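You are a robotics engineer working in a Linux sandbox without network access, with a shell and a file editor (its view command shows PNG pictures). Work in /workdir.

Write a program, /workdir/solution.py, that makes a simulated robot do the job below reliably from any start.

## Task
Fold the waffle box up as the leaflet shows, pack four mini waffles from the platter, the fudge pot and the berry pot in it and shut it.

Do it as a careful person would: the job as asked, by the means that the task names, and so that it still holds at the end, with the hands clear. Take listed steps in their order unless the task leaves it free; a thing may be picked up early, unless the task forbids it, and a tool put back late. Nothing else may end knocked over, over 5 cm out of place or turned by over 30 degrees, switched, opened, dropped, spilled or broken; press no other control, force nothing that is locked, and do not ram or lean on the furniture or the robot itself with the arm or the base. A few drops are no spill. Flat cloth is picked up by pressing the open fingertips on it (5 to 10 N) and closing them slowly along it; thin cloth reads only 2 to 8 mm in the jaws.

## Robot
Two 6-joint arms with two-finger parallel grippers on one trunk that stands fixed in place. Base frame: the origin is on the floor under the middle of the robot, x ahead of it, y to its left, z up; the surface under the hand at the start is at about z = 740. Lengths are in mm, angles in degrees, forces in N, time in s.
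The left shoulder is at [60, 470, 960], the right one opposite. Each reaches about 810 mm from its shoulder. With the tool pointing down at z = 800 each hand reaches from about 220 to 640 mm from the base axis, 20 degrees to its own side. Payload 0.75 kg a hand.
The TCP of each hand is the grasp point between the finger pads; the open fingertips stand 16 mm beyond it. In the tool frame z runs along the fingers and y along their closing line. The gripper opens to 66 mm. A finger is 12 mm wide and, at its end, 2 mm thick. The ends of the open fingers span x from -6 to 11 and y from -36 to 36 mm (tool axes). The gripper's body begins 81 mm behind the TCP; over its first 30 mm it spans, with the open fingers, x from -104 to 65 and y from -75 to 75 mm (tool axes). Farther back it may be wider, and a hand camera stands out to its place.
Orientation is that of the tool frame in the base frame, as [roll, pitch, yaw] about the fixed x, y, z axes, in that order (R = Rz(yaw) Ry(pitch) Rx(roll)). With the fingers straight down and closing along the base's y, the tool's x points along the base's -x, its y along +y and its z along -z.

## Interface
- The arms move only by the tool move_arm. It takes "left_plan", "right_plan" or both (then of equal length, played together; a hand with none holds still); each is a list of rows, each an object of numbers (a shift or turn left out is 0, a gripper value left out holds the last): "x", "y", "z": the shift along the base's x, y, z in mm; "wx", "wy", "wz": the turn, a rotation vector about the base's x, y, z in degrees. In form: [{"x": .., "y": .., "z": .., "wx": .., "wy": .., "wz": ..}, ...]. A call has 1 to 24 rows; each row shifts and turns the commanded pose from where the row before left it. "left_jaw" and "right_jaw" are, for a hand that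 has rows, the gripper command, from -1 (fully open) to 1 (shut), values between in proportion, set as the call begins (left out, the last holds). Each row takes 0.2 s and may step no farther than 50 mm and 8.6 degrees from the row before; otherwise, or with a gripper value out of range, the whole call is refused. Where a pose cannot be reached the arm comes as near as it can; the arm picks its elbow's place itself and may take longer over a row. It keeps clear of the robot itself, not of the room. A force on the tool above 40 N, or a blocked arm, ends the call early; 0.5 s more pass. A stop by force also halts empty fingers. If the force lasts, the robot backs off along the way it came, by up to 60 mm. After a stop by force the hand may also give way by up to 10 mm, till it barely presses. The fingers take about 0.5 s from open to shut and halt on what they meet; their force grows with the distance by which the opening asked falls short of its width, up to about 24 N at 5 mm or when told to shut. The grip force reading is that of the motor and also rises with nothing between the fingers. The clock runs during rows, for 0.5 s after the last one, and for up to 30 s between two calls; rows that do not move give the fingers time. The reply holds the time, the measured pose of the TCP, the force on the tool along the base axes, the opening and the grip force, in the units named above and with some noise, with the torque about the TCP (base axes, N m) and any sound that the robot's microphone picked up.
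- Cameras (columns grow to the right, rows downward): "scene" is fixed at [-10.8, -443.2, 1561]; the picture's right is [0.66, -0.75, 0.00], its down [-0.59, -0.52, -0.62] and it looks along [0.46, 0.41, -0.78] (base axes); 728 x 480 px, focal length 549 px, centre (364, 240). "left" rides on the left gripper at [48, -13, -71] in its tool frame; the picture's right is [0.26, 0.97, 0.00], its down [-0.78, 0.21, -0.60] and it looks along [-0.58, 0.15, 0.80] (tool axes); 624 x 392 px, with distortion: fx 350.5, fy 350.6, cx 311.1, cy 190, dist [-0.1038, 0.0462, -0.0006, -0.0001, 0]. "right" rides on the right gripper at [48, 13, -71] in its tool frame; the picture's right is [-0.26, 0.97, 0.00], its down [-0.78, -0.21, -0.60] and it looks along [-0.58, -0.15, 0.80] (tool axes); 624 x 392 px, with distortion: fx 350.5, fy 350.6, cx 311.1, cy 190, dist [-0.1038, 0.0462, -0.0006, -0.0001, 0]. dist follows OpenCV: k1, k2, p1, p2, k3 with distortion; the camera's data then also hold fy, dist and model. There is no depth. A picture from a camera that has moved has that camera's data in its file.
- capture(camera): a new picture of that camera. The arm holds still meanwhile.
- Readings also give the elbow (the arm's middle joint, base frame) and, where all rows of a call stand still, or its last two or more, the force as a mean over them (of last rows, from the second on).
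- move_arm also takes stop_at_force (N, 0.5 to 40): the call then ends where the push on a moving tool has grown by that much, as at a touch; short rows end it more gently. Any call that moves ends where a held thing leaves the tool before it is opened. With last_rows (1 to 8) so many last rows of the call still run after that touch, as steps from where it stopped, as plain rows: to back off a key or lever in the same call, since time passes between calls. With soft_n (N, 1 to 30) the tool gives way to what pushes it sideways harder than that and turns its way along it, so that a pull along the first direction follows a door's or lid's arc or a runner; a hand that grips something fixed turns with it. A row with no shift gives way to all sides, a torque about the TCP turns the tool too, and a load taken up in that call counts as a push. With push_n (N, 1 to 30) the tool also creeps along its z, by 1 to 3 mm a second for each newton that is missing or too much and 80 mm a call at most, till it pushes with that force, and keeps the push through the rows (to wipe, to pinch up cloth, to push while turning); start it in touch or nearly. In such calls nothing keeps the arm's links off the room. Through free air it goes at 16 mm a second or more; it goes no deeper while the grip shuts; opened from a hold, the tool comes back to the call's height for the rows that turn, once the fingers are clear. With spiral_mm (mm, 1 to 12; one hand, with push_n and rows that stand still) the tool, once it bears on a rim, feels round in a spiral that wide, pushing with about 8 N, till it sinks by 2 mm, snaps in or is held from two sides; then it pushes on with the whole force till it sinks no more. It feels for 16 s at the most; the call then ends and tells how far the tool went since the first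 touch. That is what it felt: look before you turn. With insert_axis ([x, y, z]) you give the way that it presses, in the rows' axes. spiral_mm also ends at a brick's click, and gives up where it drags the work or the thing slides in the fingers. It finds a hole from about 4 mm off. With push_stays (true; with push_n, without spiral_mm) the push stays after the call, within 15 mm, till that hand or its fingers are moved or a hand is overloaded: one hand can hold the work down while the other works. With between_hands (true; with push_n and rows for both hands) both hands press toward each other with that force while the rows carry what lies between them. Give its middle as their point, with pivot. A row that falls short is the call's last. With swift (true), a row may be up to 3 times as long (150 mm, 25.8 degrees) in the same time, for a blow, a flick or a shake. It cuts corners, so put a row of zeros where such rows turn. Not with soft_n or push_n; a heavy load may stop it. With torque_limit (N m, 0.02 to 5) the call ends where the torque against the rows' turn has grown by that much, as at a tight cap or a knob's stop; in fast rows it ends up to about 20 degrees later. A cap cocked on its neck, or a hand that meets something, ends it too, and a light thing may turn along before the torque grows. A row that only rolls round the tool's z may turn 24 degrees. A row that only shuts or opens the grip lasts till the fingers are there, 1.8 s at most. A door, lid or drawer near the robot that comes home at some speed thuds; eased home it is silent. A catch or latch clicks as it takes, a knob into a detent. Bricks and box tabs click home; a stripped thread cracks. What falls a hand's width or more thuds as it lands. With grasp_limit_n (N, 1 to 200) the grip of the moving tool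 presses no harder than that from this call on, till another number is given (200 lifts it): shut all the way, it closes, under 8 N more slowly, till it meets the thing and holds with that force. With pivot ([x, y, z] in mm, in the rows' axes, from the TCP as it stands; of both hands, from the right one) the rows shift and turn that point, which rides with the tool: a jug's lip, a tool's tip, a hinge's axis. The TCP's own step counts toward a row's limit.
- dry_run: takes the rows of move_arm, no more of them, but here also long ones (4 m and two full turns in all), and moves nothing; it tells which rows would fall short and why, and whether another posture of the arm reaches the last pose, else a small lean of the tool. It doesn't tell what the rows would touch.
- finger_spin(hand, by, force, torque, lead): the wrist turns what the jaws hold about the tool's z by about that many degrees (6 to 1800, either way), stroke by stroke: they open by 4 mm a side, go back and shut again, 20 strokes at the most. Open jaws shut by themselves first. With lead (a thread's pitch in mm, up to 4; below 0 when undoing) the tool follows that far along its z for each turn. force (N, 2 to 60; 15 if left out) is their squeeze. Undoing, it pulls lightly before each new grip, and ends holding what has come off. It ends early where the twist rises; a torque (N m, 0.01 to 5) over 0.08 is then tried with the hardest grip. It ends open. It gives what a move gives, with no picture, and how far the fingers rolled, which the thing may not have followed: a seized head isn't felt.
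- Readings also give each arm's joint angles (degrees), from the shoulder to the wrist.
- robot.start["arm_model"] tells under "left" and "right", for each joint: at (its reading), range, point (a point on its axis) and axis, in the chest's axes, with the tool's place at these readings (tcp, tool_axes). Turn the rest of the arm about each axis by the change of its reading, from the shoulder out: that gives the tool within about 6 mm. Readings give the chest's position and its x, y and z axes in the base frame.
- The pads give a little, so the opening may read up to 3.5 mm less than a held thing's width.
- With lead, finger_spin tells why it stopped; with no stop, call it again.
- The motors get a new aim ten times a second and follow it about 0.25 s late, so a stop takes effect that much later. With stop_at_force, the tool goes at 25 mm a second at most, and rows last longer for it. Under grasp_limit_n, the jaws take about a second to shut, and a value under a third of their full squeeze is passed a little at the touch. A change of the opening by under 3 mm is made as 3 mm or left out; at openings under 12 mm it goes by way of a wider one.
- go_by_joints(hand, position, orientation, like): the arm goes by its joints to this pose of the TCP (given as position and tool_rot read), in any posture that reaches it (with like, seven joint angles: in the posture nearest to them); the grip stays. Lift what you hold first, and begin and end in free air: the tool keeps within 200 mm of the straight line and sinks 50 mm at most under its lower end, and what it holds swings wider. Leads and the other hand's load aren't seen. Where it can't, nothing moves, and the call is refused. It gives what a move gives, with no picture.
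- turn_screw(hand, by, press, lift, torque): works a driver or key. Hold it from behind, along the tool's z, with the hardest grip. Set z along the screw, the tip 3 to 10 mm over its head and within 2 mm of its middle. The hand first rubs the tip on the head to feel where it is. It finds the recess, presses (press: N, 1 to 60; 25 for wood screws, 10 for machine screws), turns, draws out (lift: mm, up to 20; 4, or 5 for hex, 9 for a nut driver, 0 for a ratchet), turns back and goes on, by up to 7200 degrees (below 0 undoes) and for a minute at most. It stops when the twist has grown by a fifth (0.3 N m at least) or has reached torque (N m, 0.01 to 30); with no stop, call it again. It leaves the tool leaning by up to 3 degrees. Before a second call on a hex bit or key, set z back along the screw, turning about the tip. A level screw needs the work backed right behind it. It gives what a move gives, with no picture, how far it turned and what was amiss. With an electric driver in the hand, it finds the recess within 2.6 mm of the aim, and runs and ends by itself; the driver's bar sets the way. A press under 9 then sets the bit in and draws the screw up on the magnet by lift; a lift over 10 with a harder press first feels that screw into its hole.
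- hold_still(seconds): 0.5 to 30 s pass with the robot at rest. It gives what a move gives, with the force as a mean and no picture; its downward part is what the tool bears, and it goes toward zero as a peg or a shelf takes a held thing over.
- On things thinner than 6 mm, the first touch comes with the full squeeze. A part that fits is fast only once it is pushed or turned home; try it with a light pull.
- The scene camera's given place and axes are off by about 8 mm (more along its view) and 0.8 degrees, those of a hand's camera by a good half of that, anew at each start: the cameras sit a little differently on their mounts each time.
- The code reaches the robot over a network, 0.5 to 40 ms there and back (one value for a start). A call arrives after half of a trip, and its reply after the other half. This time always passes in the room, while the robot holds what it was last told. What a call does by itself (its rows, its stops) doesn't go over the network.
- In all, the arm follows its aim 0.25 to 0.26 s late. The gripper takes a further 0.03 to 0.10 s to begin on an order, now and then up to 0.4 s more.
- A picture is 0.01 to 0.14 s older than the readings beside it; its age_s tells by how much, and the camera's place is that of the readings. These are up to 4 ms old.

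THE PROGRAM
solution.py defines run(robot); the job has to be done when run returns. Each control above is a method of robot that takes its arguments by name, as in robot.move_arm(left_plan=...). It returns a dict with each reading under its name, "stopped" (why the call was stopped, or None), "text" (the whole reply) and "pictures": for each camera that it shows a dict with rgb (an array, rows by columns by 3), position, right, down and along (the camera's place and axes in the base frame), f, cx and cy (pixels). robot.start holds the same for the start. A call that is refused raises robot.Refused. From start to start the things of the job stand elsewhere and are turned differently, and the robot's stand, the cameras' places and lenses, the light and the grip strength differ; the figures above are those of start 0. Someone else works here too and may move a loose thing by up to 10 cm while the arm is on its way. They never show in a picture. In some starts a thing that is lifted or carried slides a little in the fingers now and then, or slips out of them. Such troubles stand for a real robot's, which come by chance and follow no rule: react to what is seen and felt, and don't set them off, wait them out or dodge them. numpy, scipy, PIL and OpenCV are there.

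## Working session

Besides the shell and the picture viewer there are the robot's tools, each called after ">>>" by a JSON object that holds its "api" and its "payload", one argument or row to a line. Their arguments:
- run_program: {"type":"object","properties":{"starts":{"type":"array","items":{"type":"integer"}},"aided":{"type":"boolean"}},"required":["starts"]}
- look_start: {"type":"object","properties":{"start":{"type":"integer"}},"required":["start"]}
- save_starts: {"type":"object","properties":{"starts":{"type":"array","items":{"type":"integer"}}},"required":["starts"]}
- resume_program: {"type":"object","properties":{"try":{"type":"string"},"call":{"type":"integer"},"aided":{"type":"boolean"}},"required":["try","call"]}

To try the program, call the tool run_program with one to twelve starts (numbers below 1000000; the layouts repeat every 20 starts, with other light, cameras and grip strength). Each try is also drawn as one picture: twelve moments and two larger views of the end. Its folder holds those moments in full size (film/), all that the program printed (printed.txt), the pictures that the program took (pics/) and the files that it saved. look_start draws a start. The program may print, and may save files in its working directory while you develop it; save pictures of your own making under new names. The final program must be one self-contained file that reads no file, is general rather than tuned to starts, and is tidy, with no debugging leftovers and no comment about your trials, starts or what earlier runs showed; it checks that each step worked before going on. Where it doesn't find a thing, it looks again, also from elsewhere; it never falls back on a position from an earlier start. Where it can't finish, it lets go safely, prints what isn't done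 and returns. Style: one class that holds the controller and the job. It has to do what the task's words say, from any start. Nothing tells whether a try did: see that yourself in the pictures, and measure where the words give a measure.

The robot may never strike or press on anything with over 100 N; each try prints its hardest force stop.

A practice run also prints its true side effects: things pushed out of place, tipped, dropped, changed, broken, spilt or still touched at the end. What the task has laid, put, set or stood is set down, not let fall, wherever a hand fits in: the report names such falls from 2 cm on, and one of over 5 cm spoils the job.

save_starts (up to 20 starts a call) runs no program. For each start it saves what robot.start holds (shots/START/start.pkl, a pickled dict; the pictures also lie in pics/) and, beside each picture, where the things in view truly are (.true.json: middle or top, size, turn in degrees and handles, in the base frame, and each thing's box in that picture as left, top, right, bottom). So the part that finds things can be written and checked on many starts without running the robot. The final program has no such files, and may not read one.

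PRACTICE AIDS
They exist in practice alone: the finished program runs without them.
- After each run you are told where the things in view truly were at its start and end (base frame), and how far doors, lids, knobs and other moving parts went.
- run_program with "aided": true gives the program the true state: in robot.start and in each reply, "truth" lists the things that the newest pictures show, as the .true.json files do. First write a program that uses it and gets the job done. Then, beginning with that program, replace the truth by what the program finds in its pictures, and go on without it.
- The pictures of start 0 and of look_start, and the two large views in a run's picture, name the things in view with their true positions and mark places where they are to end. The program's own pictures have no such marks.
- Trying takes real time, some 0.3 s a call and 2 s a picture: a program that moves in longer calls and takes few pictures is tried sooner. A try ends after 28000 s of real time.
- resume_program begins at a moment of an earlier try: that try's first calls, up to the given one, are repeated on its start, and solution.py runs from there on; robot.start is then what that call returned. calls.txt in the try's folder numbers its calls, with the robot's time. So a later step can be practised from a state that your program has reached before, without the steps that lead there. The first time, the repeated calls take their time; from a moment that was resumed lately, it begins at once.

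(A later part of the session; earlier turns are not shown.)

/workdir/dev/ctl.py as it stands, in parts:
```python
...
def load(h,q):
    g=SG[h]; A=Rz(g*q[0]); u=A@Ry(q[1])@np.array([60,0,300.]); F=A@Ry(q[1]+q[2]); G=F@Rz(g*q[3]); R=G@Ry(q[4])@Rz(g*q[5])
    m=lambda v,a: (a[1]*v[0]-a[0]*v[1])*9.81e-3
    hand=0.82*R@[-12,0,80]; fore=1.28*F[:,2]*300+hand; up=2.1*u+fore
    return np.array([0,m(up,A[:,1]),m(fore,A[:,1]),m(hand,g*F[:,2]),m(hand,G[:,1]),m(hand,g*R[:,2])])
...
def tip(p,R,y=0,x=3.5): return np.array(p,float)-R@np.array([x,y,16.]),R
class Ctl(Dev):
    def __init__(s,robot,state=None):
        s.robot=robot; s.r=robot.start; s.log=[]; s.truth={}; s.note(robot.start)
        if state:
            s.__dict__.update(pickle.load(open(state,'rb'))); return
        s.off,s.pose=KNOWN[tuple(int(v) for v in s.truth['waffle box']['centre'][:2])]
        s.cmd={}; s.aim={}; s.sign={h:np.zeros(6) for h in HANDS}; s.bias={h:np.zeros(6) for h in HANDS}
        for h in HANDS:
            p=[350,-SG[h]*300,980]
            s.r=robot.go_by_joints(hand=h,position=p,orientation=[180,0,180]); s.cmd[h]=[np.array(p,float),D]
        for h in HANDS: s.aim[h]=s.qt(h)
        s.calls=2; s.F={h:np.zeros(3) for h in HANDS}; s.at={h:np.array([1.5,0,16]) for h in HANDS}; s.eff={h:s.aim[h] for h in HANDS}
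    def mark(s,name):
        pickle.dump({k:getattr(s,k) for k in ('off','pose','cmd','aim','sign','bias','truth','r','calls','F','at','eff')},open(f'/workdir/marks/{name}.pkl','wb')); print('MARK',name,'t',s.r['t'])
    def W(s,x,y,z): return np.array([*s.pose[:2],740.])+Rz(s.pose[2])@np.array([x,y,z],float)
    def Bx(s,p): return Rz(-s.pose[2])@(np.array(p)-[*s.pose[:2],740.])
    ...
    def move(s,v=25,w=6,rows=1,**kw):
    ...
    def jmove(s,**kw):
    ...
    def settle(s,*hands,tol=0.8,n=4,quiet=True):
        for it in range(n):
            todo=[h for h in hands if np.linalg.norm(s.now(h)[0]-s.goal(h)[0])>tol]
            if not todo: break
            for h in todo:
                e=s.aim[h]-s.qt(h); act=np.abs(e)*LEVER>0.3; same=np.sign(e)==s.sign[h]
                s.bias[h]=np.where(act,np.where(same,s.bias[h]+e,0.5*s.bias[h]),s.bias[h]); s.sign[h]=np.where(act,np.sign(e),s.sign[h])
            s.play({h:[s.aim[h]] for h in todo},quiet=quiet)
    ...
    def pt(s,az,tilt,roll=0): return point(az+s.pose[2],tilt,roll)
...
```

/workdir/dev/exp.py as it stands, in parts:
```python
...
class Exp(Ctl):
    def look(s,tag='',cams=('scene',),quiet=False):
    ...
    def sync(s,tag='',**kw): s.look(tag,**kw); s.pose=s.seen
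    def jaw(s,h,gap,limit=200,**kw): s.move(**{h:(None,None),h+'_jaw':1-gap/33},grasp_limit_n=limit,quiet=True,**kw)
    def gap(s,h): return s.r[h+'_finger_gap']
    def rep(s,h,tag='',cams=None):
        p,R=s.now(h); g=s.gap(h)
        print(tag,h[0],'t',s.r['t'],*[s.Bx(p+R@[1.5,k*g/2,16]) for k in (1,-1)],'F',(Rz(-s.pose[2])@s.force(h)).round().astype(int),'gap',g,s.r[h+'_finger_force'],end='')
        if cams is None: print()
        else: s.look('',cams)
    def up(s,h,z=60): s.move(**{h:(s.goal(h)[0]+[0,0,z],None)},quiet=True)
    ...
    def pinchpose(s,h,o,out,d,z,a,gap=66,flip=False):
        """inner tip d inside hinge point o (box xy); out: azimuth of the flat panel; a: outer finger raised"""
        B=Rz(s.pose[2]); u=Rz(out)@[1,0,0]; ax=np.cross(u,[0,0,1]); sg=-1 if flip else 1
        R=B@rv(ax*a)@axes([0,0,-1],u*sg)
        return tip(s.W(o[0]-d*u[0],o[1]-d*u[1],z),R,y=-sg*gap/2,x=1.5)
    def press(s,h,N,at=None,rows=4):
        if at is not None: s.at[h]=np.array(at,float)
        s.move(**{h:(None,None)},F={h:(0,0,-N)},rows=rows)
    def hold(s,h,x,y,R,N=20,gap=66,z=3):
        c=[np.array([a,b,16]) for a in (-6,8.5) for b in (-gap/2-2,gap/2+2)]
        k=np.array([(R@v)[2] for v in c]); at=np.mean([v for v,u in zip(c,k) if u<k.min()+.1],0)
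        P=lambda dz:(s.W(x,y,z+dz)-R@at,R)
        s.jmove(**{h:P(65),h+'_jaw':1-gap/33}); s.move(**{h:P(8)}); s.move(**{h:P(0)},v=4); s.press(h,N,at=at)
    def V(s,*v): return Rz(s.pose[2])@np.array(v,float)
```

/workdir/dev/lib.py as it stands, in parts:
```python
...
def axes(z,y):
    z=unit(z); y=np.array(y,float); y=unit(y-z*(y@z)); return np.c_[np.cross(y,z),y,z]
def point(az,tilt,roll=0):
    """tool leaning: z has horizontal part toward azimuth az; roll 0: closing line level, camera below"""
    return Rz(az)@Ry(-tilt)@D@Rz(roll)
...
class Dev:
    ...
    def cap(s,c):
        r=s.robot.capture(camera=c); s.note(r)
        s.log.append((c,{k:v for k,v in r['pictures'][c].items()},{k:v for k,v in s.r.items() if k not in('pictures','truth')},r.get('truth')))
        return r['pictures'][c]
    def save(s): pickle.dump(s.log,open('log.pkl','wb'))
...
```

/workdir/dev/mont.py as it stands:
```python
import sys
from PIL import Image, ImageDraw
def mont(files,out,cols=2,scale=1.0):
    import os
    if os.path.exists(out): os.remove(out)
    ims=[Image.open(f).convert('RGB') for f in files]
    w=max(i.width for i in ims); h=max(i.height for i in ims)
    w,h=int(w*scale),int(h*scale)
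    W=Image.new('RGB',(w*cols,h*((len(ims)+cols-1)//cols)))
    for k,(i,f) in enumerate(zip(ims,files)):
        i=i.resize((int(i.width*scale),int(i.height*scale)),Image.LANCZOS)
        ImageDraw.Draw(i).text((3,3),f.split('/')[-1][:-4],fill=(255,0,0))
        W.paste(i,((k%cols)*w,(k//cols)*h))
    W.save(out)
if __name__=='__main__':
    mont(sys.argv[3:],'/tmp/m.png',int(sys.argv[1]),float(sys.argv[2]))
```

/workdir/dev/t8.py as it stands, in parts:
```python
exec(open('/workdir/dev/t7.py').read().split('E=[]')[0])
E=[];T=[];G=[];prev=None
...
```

>>> {"api": "resume_program", "payload": {
  "try": "025_start3",
  "call": 15,
  "aided": true
}}

```text
start 3: the program ran to its end; ended at 91 s after 55 calls; force stops 0; side effects: wx box left side is still touched; picture: runs/030_start3/film.png
truly, at the start (base frame, mm): waffle box middle [473.0, 55.0, 741.0], turned -14.0 degrees; mini waffle middle [399.0, -221.0, 758.0], turned -96.0 degrees; waffle box inside top [473.0, 56.0, 743.0], turned -14.0 degrees; mini waffle middle [387.0, -305.0, 758.0], turned -101.0 degrees; mini waffle middle [472.0, -317.0, 758.0], turned -95.0 degrees; mini waffle middle [484.0, -234.0, 758.0], turned -100.0 degrees; fudge pot middle [569.0, -246.0, 764.0], turned -89.0 degrees; berry pot middle [557.0, -329.0, 764.0], turned -109.0 degrees; waffle box left side middle [359.0, 84.0, 741.0], turned to 0.0 degrees (shut 90.0, open 0.0); waffle box left front ear middle [329.0, -35.0, 741.0], turned to -0.0 degrees (shut 90.0, open 0.0); platter middle [477.0, -275.0, 744.0], turned -98.0 degrees; waffle box front wall middle [442.0, -64.0, 741.0], turned to -0.0 degrees (shut 90.0, open 0.0); waffle box wall top middle [435.0, -92.0, 741.0], turned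 to -0.0 degrees (shut 90.0, open 0.0); waffle box inner wall middle [428.0, -119.0, 741.0], turned to 0.0 degrees (shut 90.0, open 0.0); waffle box left back ear middle [389.0, 202.0, 741.0], turned to 0.0 degrees (shut 90.0, open 0.0); waffle box back wall middle [503.0, 173.0, 741.0], turned to -0.0 degrees (shut 90.0, open 0.0)
truly, at the end (base frame, mm): waffle box middle [400.0, 65.0, 741.0], turned -5.0 degrees; mini waffle middle [399.0, -221.0, 758.0], turned -96.0 degrees; waffle box inside top [400.0, 67.0, 743.0], turned -5.0 degrees; mini waffle middle [387.0, -305.0, 758.0], turned -101.0 degrees; mini waffle middle [472.0, -317.0, 758.0], turned -95.0 degrees; mini waffle middle [484.0, -234.0, 758.0], turned -100.0 degrees; fudge pot middle [569.0, -246.0, 764.0], turned -89.0 degrees; berry pot middle [557.0, -329.0, 764.0], turned -109.0 degrees; waffle box left side middle [286.0, 75.0, 753.0], turned to 27.0 degrees (shut 90.0, open 0.0); waffle box left back ear middle [297.0, 197.0, 753.0], turned to 0.1 degrees (shut 90.0, open 0.0); waffle box back wall middle [411.0, 187.0, 741.0], turned to 0.1 degrees (shut 90.0, open 0.0); waffle box left front ear middle [276.0, -47.0, 753.0], turned to 0.0 degrees (shut 90.0, open 0.0); waffle box left lid wing middle [315.0, 316.0, 742.0], turned to 0.2 degrees (shut 90.0, open 0.0); waffle box front wall middle [390.0, -56.0, 742.0], turned to 0.5 degrees (shut 90.0, open 0.0); waffle box lid middle [421.0, 304.0, 742.0], turned to -0.1 degrees (shut 90.0, open 0.0); waffle box wall top middle [387.0, -85.0, 742.0], turned to 0.1 degrees (shut 90.0, open 0.0)
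truly, parts that move: waffle box left side turns from 90 (shut) to 0 (open) degrees: 0 at the start, 0 to 62.4 on the way, 27 at the end; waffle box left front ear turns from 90 (shut) to 0 (open) degrees: -0 at the start, -0 to -0 on the way, 0 at the end; waffle box front wall turns from 90 (shut) to 0 (open) degrees: -0 at the start, -0 to 0.5 on the way, 0.5 at the end; waffle box wall top turns from 90 (shut) to 0 (open) degrees: -0 at the start, -0 to 0.2 on the way, 0.1 at the end; waffle box inner wall turns from 90 (shut) to 0 (open) degrees: 0 at the start, 0 to 0 on the way, 0 at the end; waffle box left back ear turns from 90 (shut) to 0 (open) degrees: 0 at the start, 0 to 0.1 on the way, 0.1 at the end; waffle box back wall turns from 90 (shut) to 0 (open) degrees: -0 at the start, -0 to 0.5 on the way, 0.1 at the end; waffle box right side turns from 90 (shut) to 0 (open) degrees: 0.1 at the start, 0.1 to 0.2 on the way, 0.2 at the end
down l t 30.1 [-81.   54.7   3.4] [-147.1   54.7    0.2] F [ 1 -1 20] gap 66.1 0.1   (array([397.3,  67. ,  -5. ]), 0) 
sq0 l t 36.4 [-82.1  55.2   3.6] [-143.    55.2    0.9] F [-2  3 21] gap 60.9 9.7   (array([396. ,  67.8,  -5.1]), 0) 
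tilt0 l t 40.2 [-81.6  55.3   3.9] [-135.2   55.4   27.6] F [-3  3 24] gap 58.6 9.1   (array([396.2,  67.4,  -5.2]), 0) N=32
back0 l t 44.0 [-82.3  54.8   3.6] [-146.1   54.6    3.9] F [ 2 -2 15] gap 63.8 0.0   (array([397.5,  67. ,  -5. ]), 0) N=11
sq1 l t 46.6 [-85.5  55.    3.6] [-141.2   54.8    3.6] F [-7  6 25] gap 55.7 11.0   (array([397.,  67.,  -5.]), 0) N=11
tilt1 l t 50.3 [-84.8  54.9   4.3] [-127.7   54.8   34.6] F [-5  4 25] gap 52.5 2.8   (array([397.,  67.,  -5.]), 0) N=51
back1 l t 55.0 [-84.6  53.8   3.5] [-141.7   53.7    3.6] F [ 0 -2 16] gap 57.1 0.0   (array([398.,  66.,  -5.]), 0) N=22
sq2 l t 57.4 [-87.9  53.9   3.5] [-136.3   54.     3.5] F [-5  3 23] gap 48.4 7.7   (array([397.8,  65.9,  -5.2]), 0) N=23
tilt2 l t 61.1 [-86.9  53.8   4.3] [-124.7   53.9   30.2] F [-5  3 24] gap 45.8 1.0   (array([397.8,  66. ,  -5.2]), 0) N=60
back2 l t 65.7 [-87.6  54.    3.5] [-138.6   53.8    3.6] F [ 1 -1 15] gap 51.0 0.2   (array([397.8,  65.9,  -5.2]), 0) N=26
sq3 l t 68.0 [-91.5  54.1   3.5] [-134.4   54.3    3.5] F [-4  3 23] gap 42.9 12.1   (array([397.8,  66.1,  -5.4]), 0) N=27
tilt3 l t 71.8 [-90.3  53.7   4.3] [-124.8   54.    28.2] F [-4  2 24] gap 42.0 11.5   (array([397.8,  66. ,  -5.2]), 0) N=62
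back3 l t 76.4 [-89.6  53.2   3.5] [-138.6   53.3    3.7] F [ 0  1 18] gap 49.0 5.3   (array([399. ,  65.8,  -5.1]), 1) N=14
sq4 l t 82.7 [-90.2  53.2   3.4] [-138.3   53.2    3.3] F [ 1  0 15] gap 48.1 12.3   (array([399.3,  65.8,  -5.1]), 1) N=14
tilt4 l t 86.5 [-88.9  53.3   4.4] [-127.8   53.3   31.3] F [-2  1 23] gap 47.3 12.6   (array([399.4,  65.6,  -5.1]), 0) N=48
back4 l t 91.1 [-89.8  52.9   3.6] [-142.3   53.2    3.5] F [ 3 -3 14] gap 52.5 0.4   (array([400. ,  65.3,  -5. ]), 0) N=27
MARK e t 91.1
```

```bash
cd /workdir; cat > solution.py <<'E'
import sys; sys.path.insert(0,'/workdir/dev')
from exp import *
def run(robot):
    d=Exp(robot,'/workdir/marks/c025.pkl'); h='left'
    o=(-91.7,55); out=180; flip=True; sg=-1
    P=lambda dd,z,a,g:d.pinchpose(h,o,out,dd,z,a,g,flip)
    def at(g): d.at[h]=np.array([1.5,-sg*g/2,16])
    d.up(h,40); d.jmove(left=P(9,50,-2.6,66),left_jaw=-1); d.move(left=P(9,10,-2.6,66)); d.settle(h); d.move(left=P(9,3,-2.6,66),v=3)
    at(66); d.press(h,18); d.rep(h,'down',['left'])
    dd=9
    for c,A in enumerate((24,35,35,35,35,35)):
        a0=-2.6 if c==0 else 0
        g=d.gap(h)
        while True:
            tg=max(g-10,0); d.jaw(h,tg,10 if c==0 else 14); g=d.gap(h); at(g)
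            d.move(left=P(dd,3,a0,g))
            if g>tg+2 or g<8: break
        d.rep(h,f'sq{c}',['left'])
        if g<12: break
        d.jaw(h,max(g-10,0),14)
        d.move(left=[P(dd,3,a,g) for a in np.linspace(a0,A,9)[1:]],w=2.5); d.rep(h,f'tilt{c}',['left'])
        if c==2: robot.hold_still(seconds=20)
        g=d.gap(h)
        d.move(left=[P(dd,3,a,g) for a in np.linspace(A,A-10,3)[1:]],w=4)
        d.move(left=P(dd,5,A-10,g),F={h:(0,0,0)},rows=2)
        g=66; at(g); d.move(left=P(dd,6,A-10,g),left_jaw=1-g/33,grasp_limit_n=200,rows=3)
        d.move(left=[P(dd,6,a,g) for a in np.linspace(A-10,0,3)[1:]],w=4); d.sync(f'back{c}',cams=['left','scene'])
        if c==2: robot.hold_still(seconds=20); d.look('later',['left'])
        dd=max(3,dd-3.5)
        d.move(left=P(dd,3,0,g)); d.press(h,18)
    d.mark('e')
    d.save()
E
```

```text
(no output)
```

>>> {"api": "resume_program", "payload": {
  "try": "025_start3",
  "call": 15,
  "aided": true
}}

```text
start 3: the program ran to its end; ended at 194 s after 112 calls; force stops 0; side effects: wx box is still touched; wx box left side is still touched; picture: runs/031_start3/film.png
truly, at the start (base frame, mm): waffle box middle [473.0, 55.0, 741.0], turned -14.0 degrees; mini waffle middle [399.0, -221.0, 758.0], turned -96.0 degrees; waffle box inside top [473.0, 56.0, 743.0], turned -14.0 degrees; mini waffle middle [387.0, -305.0, 758.0], turned -101.0 degrees; mini waffle middle [472.0, -317.0, 758.0], turned -95.0 degrees; mini waffle middle [484.0, -234.0, 758.0], turned -100.0 degrees; fudge pot middle [569.0, -246.0, 764.0], turned -89.0 degrees; berry pot middle [557.0, -329.0, 764.0], turned -109.0 degrees; waffle box left side middle [359.0, 84.0, 741.0], turned to 0.0 degrees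 (shut 90.0, open 0.0); waffle box left front ear middle [329.0, -35.0, 741.0], turned to -0.0 degrees (shut 90.0, open 0.0); platter middle [477.0, -275.0, 744.0], turned -98.0 degrees; waffle box front wall middle [442.0, -64.0, 741.0], turned to -0.0 degrees (shut 90.0, open 0.0); waffle box wall top middle [435.0, -92.0, 741.0], turned to -0.0 degrees (shut 90.0, open 0.0); waffle box inner wall middle [428.0, -119.0, 741.0], turned to 0.0 degrees (shut 90.0, open 0.0); waffle box left back ear middle [389.0, 202.0, 741.0], turned to 0.0 degrees (shut 90.0, open 0.0); waffle box back wall middle [503.0, 173.0, 741.0], turned to -0.0 degrees (shut 90.0, open 0.0)
truly, at the end (base frame, mm): waffle box middle [399.0, 62.0, 741.0], turned -6.0 degrees; mini waffle middle [399.0, -221.0, 758.0], turned -96.0 degrees; waffle box inside top [399.0, 63.0, 743.0], turned -6.0 degrees; mini waffle middle [387.0, -305.0, 758.0], turned -101.0 degrees; mini waffle middle [472.0, -317.0, 758.0], turned -95.0 degrees; mini waffle middle [484.0, -234.0, 758.0], turned -100.0 degrees; fudge pot middle [569.0, -246.0, 764.0], turned -89.0 degrees; berry pot middle [557.0, -329.0, 764.0], turned -109.0 degrees; waffle box left side middle [307.0, 72.0, 767.0], turned to 87.3 degrees (shut 90.0, open 0.0); waffle box left back ear middle [320.0, 193.0, 767.0], turned to 0.1 degrees (shut 90.0, open 0.0); waffle box back wall middle [412.0, 183.0, 742.0], turned to 0.2 degrees (shut 90.0, open 0.0); waffle box left front ear middle [294.0, -50.0, 767.0], turned to -0.0 degrees (shut 90.0, open 0.0); waffle box left lid wing middle [319.0, 315.0, 742.0], turned to 0.2 degrees (shut 90.0, open 0.0); waffle box front wall middle [386.0, -60.0, 742.0], turned to 0.6 degrees (shut 90.0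, open 0.0); waffle box lid middle [425.0, 300.0, 742.0], turned to -0.2 degrees (shut 90.0, open 0.0); waffle box right side middle [516.0, 49.0, 742.0], turned to 0.3 degrees (shut 90.0, open 0.0)
truly, parts that move: waffle box left side turns from 90 (shut) to 0 (open) degrees: 0 at the start, 0 to 88.3 on the way, 87.3 at the end; waffle box left front ear turns from 90 (shut) to 0 (open) degrees: -0 at the start, -0 to -0 on the way, -0 at the end; waffle box front wall turns from 90 (shut) to 0 (open) degrees: -0 at the start, -0 to 0.7 on the way, 0.6 at the end; waffle box wall top turns from 90 (shut) to 0 (open) degrees: -0 at the start, -0 to 0.2 on the way, 0 at the end; waffle box inner wall turns from 90 (shut) to 0 (open) degrees: 0 at the start, 0 to 0 on the way, 0 at the end; waffle box left back ear turns from 90 (shut) to 0 (open) degrees: 0 at the start, 0 to 0.1 on the way, 0.1 at the end; waffle box back wall turns from 90 (shut) to 0 (open) degrees: -0 at the start, -0 to 0.3 on the way, 0.2 at the end; waffle box right side turns from 90 (shut) to 0 (open) degrees: 0.1 at the start, 0.1 to 0.3 on the way, 0.3 at the end
down l t 30.3 [-81.6  54.5   3.4] [-147.7   54.5    0.3] F [ 1 -1 20] gap 66.1 0.1   (array([397.8,  66.4,  -4.8]), 0) 
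sq0 l t 32.2 [-83.2  55.3   3.3] [-142.8   55.5    0.8] F [-2  2 22] gap 59.7 9.5   (array([396.3,  67. ,  -5. ]), 0) 
tilt0 l t 41.6 [-86.5  55.1   4.3] [-135.1   55.4   26.4] F [-6  5 22] gap 53.4 10.4   (array([397.,  67.,  -5.]), 0) N=30
  back0 (array([399.3,  67. ,  -5. ]), 0) N=11
sq1 l t 56.4 [-87.9  54.    3.5] [-143.3   54.2    3.7] F [-3  3 24] gap 55.4 12.8   (array([396.8,  67.7,  -5.3]), 0) N=12
tilt1 l t 65.7 [-91.9  53.9   4.4] [-132.    54.1   32.4] F [-3  2 22] gap 49.0 5.9   (array([396.8,  67.6,  -5.3]), 0) N=48
  back1 (array([401.8,  66.9,  -5.2]), 0) N=21
sq2 l t 83.0 [-92.6  54.5   3.1] [-140.2   54.9    3.4] F [-5  5 27] gap 47.6 12.3   (array([398.8,  68.1,  -5.5]), 0) N=21
tilt2 l t 88.0 [-93.4  54.4   4.4] [-129.7   54.7   30.1] F [-6  3 24] gap 44.4 12.1   (array([399. ,  68. ,  -5.7]), 0) N=57
  NOTE stopped in row 2 (left hand) the held thing left the tool; the commanded pose is now the measured one
  back2 (array([401.8,  66.4,  -5.3]), 0) N=31
  later (array([401.8,  66.4,  -5.3]), 0) N=31
sq3 l t 146.4 [-90.8  55.4   3.3] [-134.9   55.4    3.5] F [-8  6 29] gap 44.1 12.3   (array([399.8,  66.1,  -5.5]), 0) N=31
tilt3 l t 155.7 [-91.5  54.7   4.5] [-124.    54.8   27.3] F [-5  2 25] gap 39.7 11.6   (array([400.6,  66. ,  -5.7]), 0) N=67
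  back3 (array([400.8,  65.1,  -5.4]), 0) N=34
sq4 l t 169.0 [-90.9  55.5   3.4] [-128.9   55.5    3.6] F [-4  5 24] gap 38.0 4.0   (array([398.4,  64.4,  -5.5]), 0) N=43
tilt4 l t 173.9 [-90.1  55.3   4.3] [-113.8   55.3   20.5] F [ 0  0 20] gap 28.7 0.1   (array([398. ,  64.2,  -5.7]), 0) N=88
  back4 (array([402. ,  63. ,  -5.7]), 0) N=44
sq5 l t 194.4 [-92.7  54.4   3.6] [-95.3  54.4   3.6] F [-6  1 23] gap 2.6 13.3   (array([399. ,  62. ,  -6.2]), 0) N=87
MARK e t 194.4
```

```bash
cd /workdir; cp marks/e.pkl marks/e031.pkl
cat > solution.py <<'E'
import sys; sys.path.insert(0,'/workdir/dev')
from exp import *
def run(robot):
    d=Exp(robot,'/workdir/marks/e031.pkl'); h='left'
    d.sync(cams=['left','scene'])
    def P(th,r):
        R=Rz(d.pose[2])@Ry(th-90)@axes([0,0,-1],[1,0,0])
        return d.W(-91.7,55,1.5)-R@np.array([1.5,0,16+r]),R
    d.at[h]=np.array([1.5,0,16])
    d.move(left=P(90,3),F={h:(0,0,0)},rows=2); d.move(left=P(90,12),left_jaw=0.7,grasp_limit_n=200,rows=3); d.jaw(h,0); d.press(h,3); d.rep(h,'grip',['left','scene'])
    def test(A,T):
        d.move(left=[P(a,12) for a in np.linspace(90,A,8)[1:]],w=4); d.rep(h,f'bent{A}',['scene'])
        if T: robot.hold_still(seconds=T)
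        d.move(left=[P(a,12) for a in np.linspace(A,90,8)[1:]],w=4); d.rep(h,f'90',['scene'])
        d.move(left=P(90,12),left_jaw=-1,F={h:(0,0,0)},rows=4)
        d.move(left=P(90,60)); d.sync('rest',cams=['scene'])
        d.move(left=P(90,3)); d.jaw(h,0); d.move(left=P(90,12),left_jaw=0.7,rows=3); d.jaw(h,0); d.press(h,3)
    test(110,0); test(135,0); test(135,30)
    d.mark('f')
    d.save()
E
```

```text
(no output)
```

>>> {"api": "resume_program", "payload": {
  "try": "031_start3",
  "call": 112,
  "aided": true
}}

```text
start 3: the program ran to its end; ended at 275 s after 45 calls; force stops 0; side effects: wx box left side is still touched; picture: runs/032_start3/film.png
truly, at the start (base frame, mm): waffle box middle [473.0, 55.0, 741.0], turned -14.0 degrees; mini waffle middle [399.0, -221.0, 758.0], turned -96.0 degrees; waffle box inside top [473.0, 56.0, 743.0], turned -14.0 degrees; mini waffle middle [387.0, -305.0, 758.0], turned -101.0 degrees; mini waffle middle [472.0, -317.0, 758.0], turned -95.0 degrees; mini waffle middle [484.0, -234.0, 758.0], turned -100.0 degrees; fudge pot middle [569.0, -246.0, 764.0], turned -89.0 degrees; berry pot middle [557.0, -329.0, 764.0], turned -109.0 degrees; waffle box left side middle [359.0, 84.0, 741.0], turned to 0.0 degrees (shut 90.0, open 0.0); waffle box left front ear middle [329.0, -35.0, 741.0], turned to -0.0 degrees (shut 90.0, open 0.0); platter middle [477.0, -275.0, 744.0], turned -98.0 degrees; waffle box front wall middle [442.0, -64.0, 741.0], turned to -0.0 degrees (shut 90.0, open 0.0); waffle box wall top middle [435.0, -92.0, 741.0], turned to -0.0 degrees (shut 90.0, open 0.0); waffle box inner wall middle [428.0, -119.0, 741.0], turned to 0.0 degrees (shut 90.0,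 open 0.0); waffle box left back ear middle [389.0, 202.0, 741.0], turned to 0.0 degrees (shut 90.0, open 0.0); waffle box back wall middle [503.0, 173.0, 741.0], turned to -0.0 degrees (shut 90.0, open 0.0)
truly, at the end (base frame, mm): waffle box middle [402.0, 58.0, 741.0], turned -8.0 degrees; mini waffle middle [399.0, -221.0, 758.0], turned -96.0 degrees; waffle box inside top [403.0, 60.0, 743.0], turned -8.0 degrees; mini waffle middle [387.0, -305.0, 758.0], turned -101.0 degrees; mini waffle middle [472.0, -317.0, 758.0], turned -95.0 degrees; mini waffle middle [484.0, -234.0, 758.0], turned -100.0 degrees; fudge pot middle [569.0, -246.0, 764.0], turned -89.0 degrees; berry pot middle [557.0, -329.0, 764.0], turned -109.0 degrees; waffle box left side middle [311.0, 70.0, 767.0], turned to 89.5 degrees (shut 90.0, open 0.0); waffle box left back ear middle [327.0, 191.0, 767.0], turned to 0.1 degrees (shut 90.0, open 0.0); waffle box back wall middle [418.0, 180.0, 741.0], turned to 0.0 degrees (shut 90.0, open 0.0); waffle box left front ear middle [295.0, -51.0, 767.0], turned to 0.1 degrees (shut 90.0, open 0.0); waffle box left lid wing middle [328.0, 313.0, 742.0], turned to 0.2 degrees (shut 90.0, open 0.0); waffle box front wall middle [386.0, -63.0, 742.0], turned to 0.1 degrees (shut 90.0, open 0.0); waffle box lid middle [434.0, 296.0, 742.0], turned to -0.0 degrees (shut 90.0, open 0.0); waffle box right side middle [518.0, 43.0, 742.0], turned to 1.0 degrees (shut 90.0, open 0.0)
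truly, parts that move: waffle box left side turns from 90 (shut) to 0 (open) degrees: 0 at the start, 0 to 127.5 on the way, 89.5 at the end; waffle box left front ear turns from 90 (shut) to 0 (open) degrees: -0 at the start, -0 to 0.1 on the way, 0.1 at the end; waffle box front wall turns from 90 (shut) to 0 (open) degrees: -0 at the start, -0 to 0.6 on the way, 0.1 at the end; waffle box wall top turns from 90 (shut) to 0 (open) degrees: -0 at the start, -0 to 0.2 on the way, 0 at the end; waffle box inner wall turns from 90 (shut) to 0 (open) degrees: 0 at the start, 0 to 0 on the way, 0 at the end; waffle box left back ear turns from 90 (shut) to 0 (open) degrees: 0 at the start, 0 to 0.1 on the way, 0.1 at the end; waffle box back wall turns from 90 (shut) to 0 (open) degrees: -0 at the start, -0.6 to 0.4 on the way, 0 at the end; waffle box right side turns from 90 (shut) to 0 (open) degrees: 0.1 at the start, 0.1 to 1.7 on the way, 1 at the end
   (array([404. ,  61.1,  -5.6]), 0) N=44
  NOTE stopped in row 3 (left hand) the held thing left the tool; the commanded pose is now the measured one
grip l t 191.5 [-124.7   57.7   11.1] [-128.2   57.7   11.1] F [ 2 -2  7] gap 3.5 6.6   (array([370.6,  66. ,  -5.7]), 0) N=83
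bent110 l t 193.7 [-88.5  55.7  10.4] [-91.8  55.7  11.7] F [-4  3  4] gap 3.5 6.6   (array([403.6,  60.4,  -5.8]), 0) N=103
90 l t 195.7 [-90.7  55.4  10.8] [-94.2  55.4  10.8] F [ 3 -3  0] gap 3.5 6.7   (array([404. ,  60. ,  -5.7]), 0) N=84
  rest (array([407. ,  60. ,  -6.2]), 0) N=52
bent135 l t 212.8 [-81.9  54.9   9. ] [-83.5  54.9  10.6] F [-4  2  6] gap 2.3 26.0   (array([413.8,  57. ,  -6.4]), 2) N=126 F=2
90 l t 216.3 [-91.3  56.8   8. ] [-93.3  56.8   8. ] F [ 3 -4 -3] gap 2.0 25.2   (array([405.8,  59.8,  -6.6]), 1) N=89
  rest (array([405.8,  59.8,  -6.6]), 0) N=67
bent135 l t 232.7 [-82.3  54.2   9.2] [-83.9  54.2  10.8] F [-5  3  6] gap 2.3 25.8   (array([412.2,  57. ,  -6.9]), 2) N=126 F=2
90 l t 266.8 [-91.4  56.3   8.6] [-93.4  56.3   8.6] F [ 4 -4 -3] gap 2.0 26.3   (array([404.4,  60. ,  -6.9]), 1) N=89
  rest (array([404. ,  60. ,  -6.9]), 0) N=76
MARK f t 275.4
```

```bash
cd /workdir; tail -3 runs/031_start3/calls.txt | cut -c1-200; head -3 runs/032_start3/calls.txt | cut -c1-200; tail -3 runs/032_start3/calls.txt | cut -c1-200; ls runs/032_start3/film
```

```text
125 193.7 s move_arm
126 194.4 s move_arm
127 194.5 s capture
1 2.2 s go_by_joints
2 3.1 s go_by_joints
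3 5.7 s move_arm
155 273.1 s move_arm
156 274.1 s move_arm
157 275.4 s move_arm
00_21s.png
01_38s.png
02_56s.png
03_73s.png
04_109s.png
05_156s.png
06_182s.png
07_194s.png
08_209s.png
09_219s.png
10_263s.png
11_275s.png
```

View /workdir/runs/032_start3/film.png

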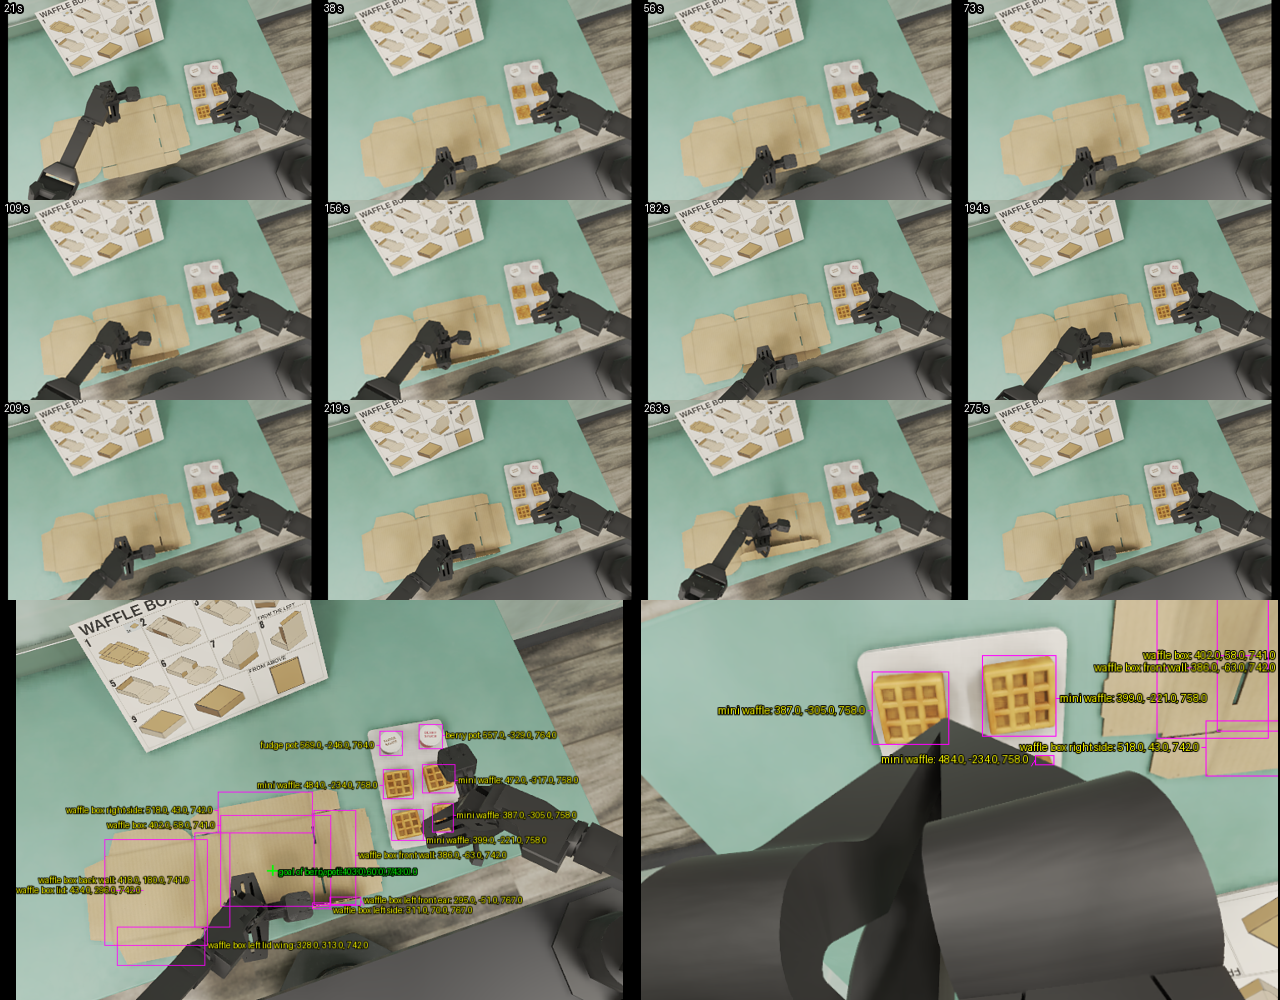

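```bash
cd /workdir; ls pics; ls runs/00[1-6]*/pics | head -80; ls /tmp/*.png
```

```text
runs/002_start3/pics:
000_left.json
000_left.png
000_right.json
000_right.png
000_scene.json
000_scene.png
002_left.json
002_left.png
007_left.json
007_left.png
009_left.json
009_left.png
011_right.json
011_right.png
012_scene.json
012_scene.png
014_left.json
014_left.png

runs/003_start3/pics:
000_left.json
000_left.png
000_right.json
000_right.png
000_scene.json
000_scene.png
003_left.json
003_left.png
006_left.json
006_left.png
008_left.json
008_left.png
010_left.json
010_left.png
011_right.json
011_right.png
012_scene.json
012_scene.png
014_right.json
014_right.png
015_scene.json
015_scene.png
017_right.json
017_right.png
018_scene.json
018_scene.png
020_right.json
020_right.png
021_scene.json
021_scene.png

runs/004_start3/pics:
000_left.json
000_left.png
000_right.json
000_right.png
000_scene.json
000_scene.png
009_left.json
009_left.png
011_left.json
011_left.png
013_left.json
013_left.png
016_left.json
016_left.png
018_left.json
018_left.png
019_scene.json
019_scene.png

runs/005_start3/pics:
000_left.json
000_left.png
000_right.json
000_right.png
000_scene.json
000_scene.png
009_left.json
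/tmp/all0.png
/tmp/all1.png
/tmp/l.png
/tmp/m.png
/tmp/r.png
```

```bash
cd /workdir; python3 dev/mont.py 4 0.4 runs/001*/pics/*.png; ls runs/001*/pics
```

```text
Traceback (most recent call last):
  File "/workdir/dev/mont.py", line 16, in <module>
    mont(sys.argv[3:],'/tmp/m.png',int(sys.argv[1]),float(sys.argv[2]))
    ~~~~^^^^^^^^^^^^^^^^^^^^^^^^^^^^^^^^^^^^^^^^^^^^^^^^^^^^^^^^^^^^^^^
  File "/workdir/dev/mont.py", line 6, in mont
    ims=[Image.open(f).convert('RGB') for f in files]
         ~~~~~~~~~~^^^
FileNotFoundError: [Errno 2] No such file or directory: 'runs/001*/pics/*.png'
ls: cannot access 'runs/001*/pics': No such file or directory
```

View /tmp/m.png

```text
The path /tmp/m.png does not exist. Please provide a valid path.
```

```bash
cd /workdir; cp marks/f.pkl marks/f032.pkl; python3 - <<'E'
import re
s=open('dev/ctl.py').read()
s=s.replace("class Ctl(Dev):\n    def __init__(s,robot,state=None):\n        s.robot=robot;","""class Count:
    def __init__(c,robot): c._r=robot; c.n=0; c.Refused=robot.Refused; c.start=robot.start
    def __getattr__(c,k):
        f=getattr(c._r,k)
        def g(**kw): c.n+=1; return f(**kw)
        return g
class Ctl(Dev):
    def __init__(s,robot,state=None,calls=None):
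        s.robot=robot=Count(robot);""")
s=s.replace("s.__dict__.update(pickle.load(open(state,'rb'))); return","s.__dict__.update(pickle.load(open(state,'rb'))); robot.n=calls or s.calls; return")
s=s.replace("    def mark(s,name):\n","    def mark(s,name):\n        import os; s.calls=s.robot.n; name+=os.path.basename(os.getcwd())[:3]\n").replace("print('MARK',name,'t',s.r['t'])","print('MARK',name,'call',s.calls)")
open('dev/ctl.py','w').write(s)
E
cat > solution.py <<'E'
import sys; sys.path.insert(0,'/workdir/dev')
from exp import *
def run(robot):
    d=Exp(robot,'/workdir/marks/f032.pkl',157); h='left'
    d.move(left=(None,None),F={h:(0,0,0)},left_jaw=-1,rows=4); d.up(h,100)
    d.jmove(left=((570,230,900),point(-15,22,0))); d.cap(h)
    d.jmove(left=((330,200,880),point(0,0,0))); d.sync(cams=['scene'])
    d.hold('right',30,-20,d.pt(80,35,0),20)
    R=d.pt(-70,20,0); at=np.array([0,0,16]); d.at[h]=at
    def P(th,r=38): a=np.radians(th); return d.W(-91.7-r*np.cos(a)-9*np.sin(a)*(th<140),45,1.5+r*np.sin(a)+3*(th>100))-R@at,R
    d.jmove(left=(P(50)[0]+[0,0,60],R),left_jaw=1); d.move(left=P(50))
    for th in (90,110,130,150,165,180):
        a=np.radians(th); d.move(left=P(th),v=5,F={h:d.V(np.sin(a),0,np.cos(a))*7}); d.rep(h,th,['scene'])
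    d.press(h,20); d.rep(h,'flat',['scene'])
    for T in (0,10,30,30):
        if T:
            for th in (90,110,130,150,165,180):
                a=np.radians(th); d.move(left=P(th),v=5,F={h:d.V(np.sin(a),0,np.cos(a))*7})
            d.press(h,20); d.robot.hold_still(seconds=T)
        for th in (165,150,130,110,90,60):
            a=np.radians(th); d.move(left=P(th),v=8,F={h:d.V(np.sin(a),0,np.cos(a))*(th-60)/20})
        d.rep(h,f'rest after {T}',['scene'])
    d.mark('g')
    d.save()
E
```

```text
(no output)
```

>>> {"api": "resume_program", "payload": {
  "try": "032_start3",
  "call": 157,
  "aided": true
}}

```text
start 3: the program ran to its end; ended at 413 s after 78 calls; force stops 2, the hardest at 45 N; side effects: wx box left side is still touched; picture: runs/033_start3/film.png
truly, at the start (base frame, mm): waffle box middle [473.0, 55.0, 741.0], turned -14.0 degrees; mini waffle middle [399.0, -221.0, 758.0], turned -96.0 degrees; waffle box inside top [473.0, 56.0, 743.0], turned -14.0 degrees; mini waffle middle [387.0, -305.0, 758.0], turned -101.0 degrees; mini waffle middle [472.0, -317.0, 758.0], turned -95.0 degrees; mini waffle middle [484.0, -234.0, 758.0], turned -100.0 degrees; fudge pot middle [569.0, -246.0, 764.0], turned -89.0 degrees; berry pot middle [557.0, -329.0, 764.0], turned -109.0 degrees; waffle box left side middle [359.0, 84.0, 741.0], turned to 0.0 degrees (shut 90.0, open 0.0); waffle box left front ear middle [329.0, -35.0, 741.0], turned to -0.0 degrees (shut 90.0, open 0.0); platter middle [477.0, -275.0, 744.0], turned -98.0 degrees; waffle box front wall middle [442.0, -64.0, 741.0], turned to -0.0 degrees (shut 90.0, open 0.0); waffle box wall top middle [435.0, -92.0, 741.0], turned to -0.0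 degrees (shut 90.0, open 0.0); waffle box inner wall middle [428.0, -119.0, 741.0], turned to 0.0 degrees (shut 90.0, open 0.0); waffle box left back ear middle [389.0, 202.0, 741.0], turned to 0.0 degrees (shut 90.0, open 0.0); waffle box back wall middle [503.0, 173.0, 741.0], turned to -0.0 degrees (shut 90.0, open 0.0)
truly, at the end (base frame, mm): waffle box middle [458.0, 42.0, 741.0], turned -11.0 degrees; mini waffle middle [399.0, -221.0, 758.0], turned -96.0 degrees; waffle box inside top [458.0, 43.0, 743.0], turned -11.0 degrees; mini waffle middle [387.0, -305.0, 758.0], turned -101.0 degrees; mini waffle middle [472.0, -317.0, 758.0], turned -95.0 degrees; mini waffle middle [484.0, -234.0, 758.0], turned -100.0 degrees; fudge pot middle [569.0, -246.0, 764.0], turned -89.0 degrees; berry pot middle [557.0, -329.0, 764.0], turned -109.0 degrees; waffle box left side middle [369.0, 58.0, 767.0], turned to 90.9 degrees (shut 90.0, open 0.0); waffle box left back ear middle [372.0, 175.0, 767.0], turned to -39.2 degrees (shut 90.0, open 0.0); waffle box front wall middle [435.0, -79.0, 742.0], turned to 0.1 degrees (shut 90.0, open 0.0); waffle box left front ear middle [329.0, -52.0, 767.0], turned to -39.0 degrees (shut 90.0, open 0.0); waffle box wall top middle [430.0, -107.0, 742.0], turned to -0.0 degrees (shut 90.0, open 0.0); waffle box back wall middle [481.0, 162.0, 741.0], turned to -0.0 degrees (shut 90.0, open 0.0); waffle box right side middle [573.0, 20.0, 742.0], turned to 0.9 degrees (shut 90.0, open 0.0); waffle box inner wall middle [425.0, -135.0, 742.0], turned to -0.0 degrees (shut 90.0, open 0.0)
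truly, parts that move: waffle box left side turns from 90 (shut) to 0 (open) degrees: 0 at the start, 0 to 161.4 on the way, 90.9 at the end; waffle box left front ear turns from 90 (shut) to 0 (open) degrees: -0 at the start, -76.5 to 0.1 on the way, -39 at the end; waffle box front wall turns from 90 (shut) to 0 (open) degrees: -0 at the start, -0 to 0.6 on the way, 0.1 at the end; waffle box wall top turns from 90 (shut) to 0 (open) degrees: -0 at the start, -0 to -0 on the way, -0 at the end; waffle box inner wall turns from 90 (shut) to 0 (open) degrees: 0 at the start, 0 to 0 on the way, -0 at the end; waffle box left back ear turns from 90 (shut) to 0 (open) degrees: 0 at the start, -39.2 to 0.1 on the way, -39.2 at the end; waffle box back wall turns from 90 (shut) to 0 (open) degrees: -0 at the start, -0.6 to 0.4 on the way, -0 at the end; waffle box left lid wing turns from 90 (shut) to 0 (open) degrees: 0.2 at the start, 0.2 to 0.2 on the way, 0.2 at the end
   (array([401.9,  58. ,  -7.7]), 0) N=76
90 l t 295.4 [-92.3  49.2  39.1] [-92.3  49.2  39.1] F [-4  2  1] gap 0.0 18.5   (array([402.4,  58.4,  -7.3]), 0) N=96
110 l t 296.6 [-83.4  49.5  38.3] [-83.4  49.5  38.3] F [-6  1  1] gap 0.0 18.7   (array([402.4,  58.4,  -7.3]), 0) N=107
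130 l t 297.8 [-70.9  49.5  32.3] [-70.9  49.5  32.3] F [-5  3  2] gap 0.0 18.6   (array([402.4,  58.4,  -7.3]), 0) N=127
150 l t 299.1 [-63.6  49.   24. ] [-63.6  49.   24. ] F [-14  11  22] gap 0.0 18.6   (array([402.4,  58. ,  -7.5]), 0) N=144 Nfe=-18
165 l t 300.1 [-60.   48.7  20. ] [-60.   48.7  20. ] F [-16  13  30] gap 0.0 17.7   (array([402.8,  57.2,  -7.7]), 0) N=153 Nfe=-46
  NOTE stopped in row 2 (left hand) the force on the tool passed its limit at 45 N (the readings are from after the stop); the commanded pose is now the measured one
180 l t 301.2 [-56.8  47.5  17.1] [-56.8  47.5  17.1] F [0 1 7] gap 0.0 18.8   (array([405. ,  56. ,  -7.4]), 0) N=159 Nfe=-75
flat l t 302.5 [-57.2  47.7  15.7] [-57.2  47.7  15.7] F [-1  1 31] gap 0.0 19.4   (array([405. ,  56. ,  -7.4]), 0) N=161 Nfe=-76
rest after 0 l t 308.4 [-121.6   48.    28.9] [-121.6   48.    28.9] F [ 4 -3 -2] gap 0.0 19.1   (array([407.2,  55. ,  -7.4]), 0) N=91 Nfe=-39
rest after 10 l t 323.3 [-102.5   40.1   58.5] [-102.5   40.1   58.5] F [ 2 -3 -2] gap 0.0 18.4   (array([452.4,  46. ,  -9.3]), 0) N=91 Nbe=-39 Nfe=-39
rest after 30 l t 367.9 [-103.5   39.8   57.9] [-103.5   39.8   57.9] F [ 3 -2 -2] gap 0.0 18.5   (array([455.6,  43.8,  -9.8]), 0) N=91 Nbe=-39 Nfe=-39
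rest after 30 l t 412.5 [-103.6   38.1   58.3] [-103.6   38.1   58.3] F [ 3 -3 -2] gap 0.0 18.7   (array([457.8,  41.6, -10.6]), 0) N=91 Nbe=-39 Nfe=-39
MARK g033 call 235
```

```bash
cd /workdir; ls runs/033_start3/pics | head -5; python3 dev/mont.py 1 2 $(ls runs/033_start3/pics/*left.png | head -1)
```

```text
192_left.json
192_left.png
194_scene.json
194_scene.png
202_scene.json
```

View /tmp/m.png

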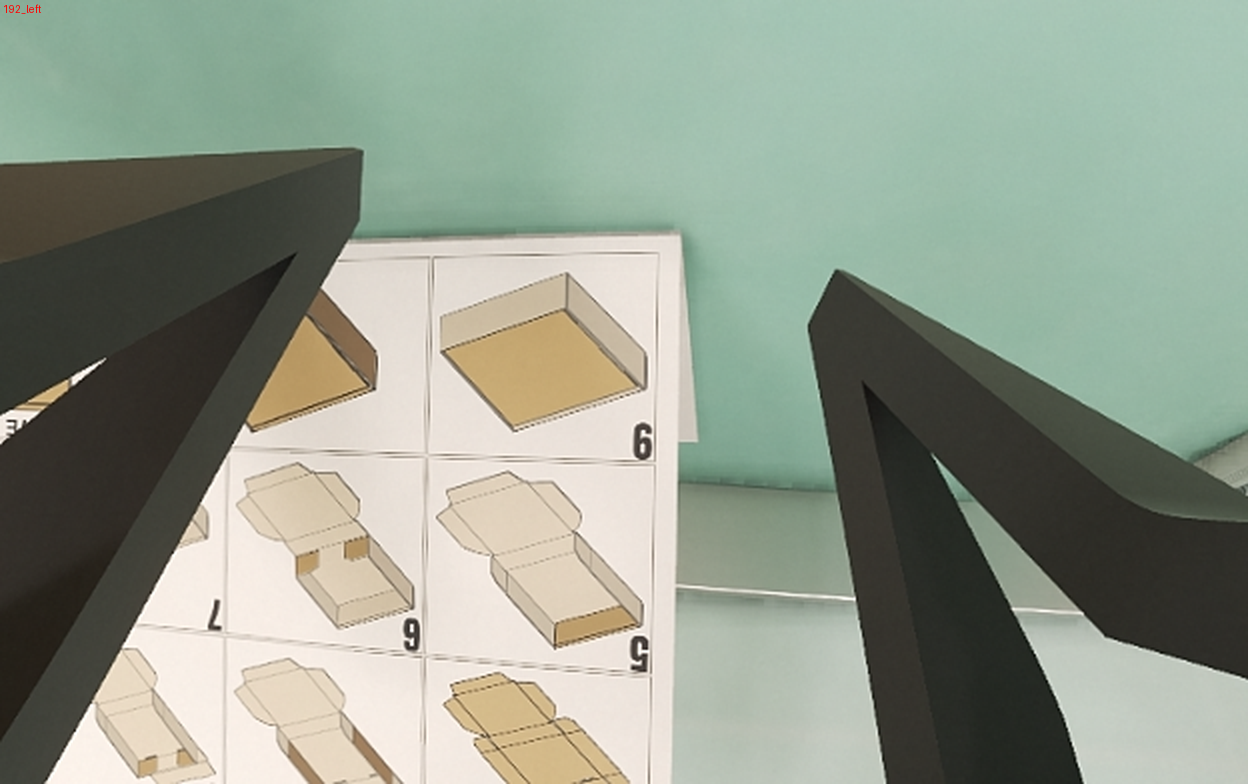

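```bash
cd /workdir
cat > solution.py <<'E'
import sys; sys.path.insert(0,'/workdir/dev')
from exp import *
def run(robot):
    d=Exp(robot,'/workdir/marks/f032.pkl',157); h='left'
    d.sync(cams=['scene'])
    def P(th,r):
        R=Rz(d.pose[2])@Ry(th-90)@axes([0,0,-1],[1,0,0])
        return d.W(-91.7,55,1.5)-R@np.array([1.5,0,16+r]),R
    def test(A,T,r=22):
        d.move(left=P(90,r),left_jaw=0.7,F={h:(0,0,0)},rows=3); d.jaw(h,0); d.press(h,5)
        d.move(left=[P(a,r) for a in np.linspace(90,A,8)[1:]],w=4); d.rep(h,f'bent{A}',['scene'])
        for k in range(T//30): d.robot.hold_still(seconds=30)
        d.move(left=[P(a,r) for a in np.linspace(A,90,8)[1:]],w=4)
        d.move(left=P(90,r),left_jaw=-1,F={h:(0,0,0)},rows=4)
        d.move(left=P(90,60)); d.sync(f'rest {T}',cams=['scene'])
    test(135,60); test(135,120); test(142,0); test(142,60)
    d.mark('h')
    d.up(h,100)
    for p in ((560,170,960),(560,100,960)):
        d.jmove(left=(p,point(-20,45,0))); d.cap(h)
    d.save()
E
```

```text
(no output)
```

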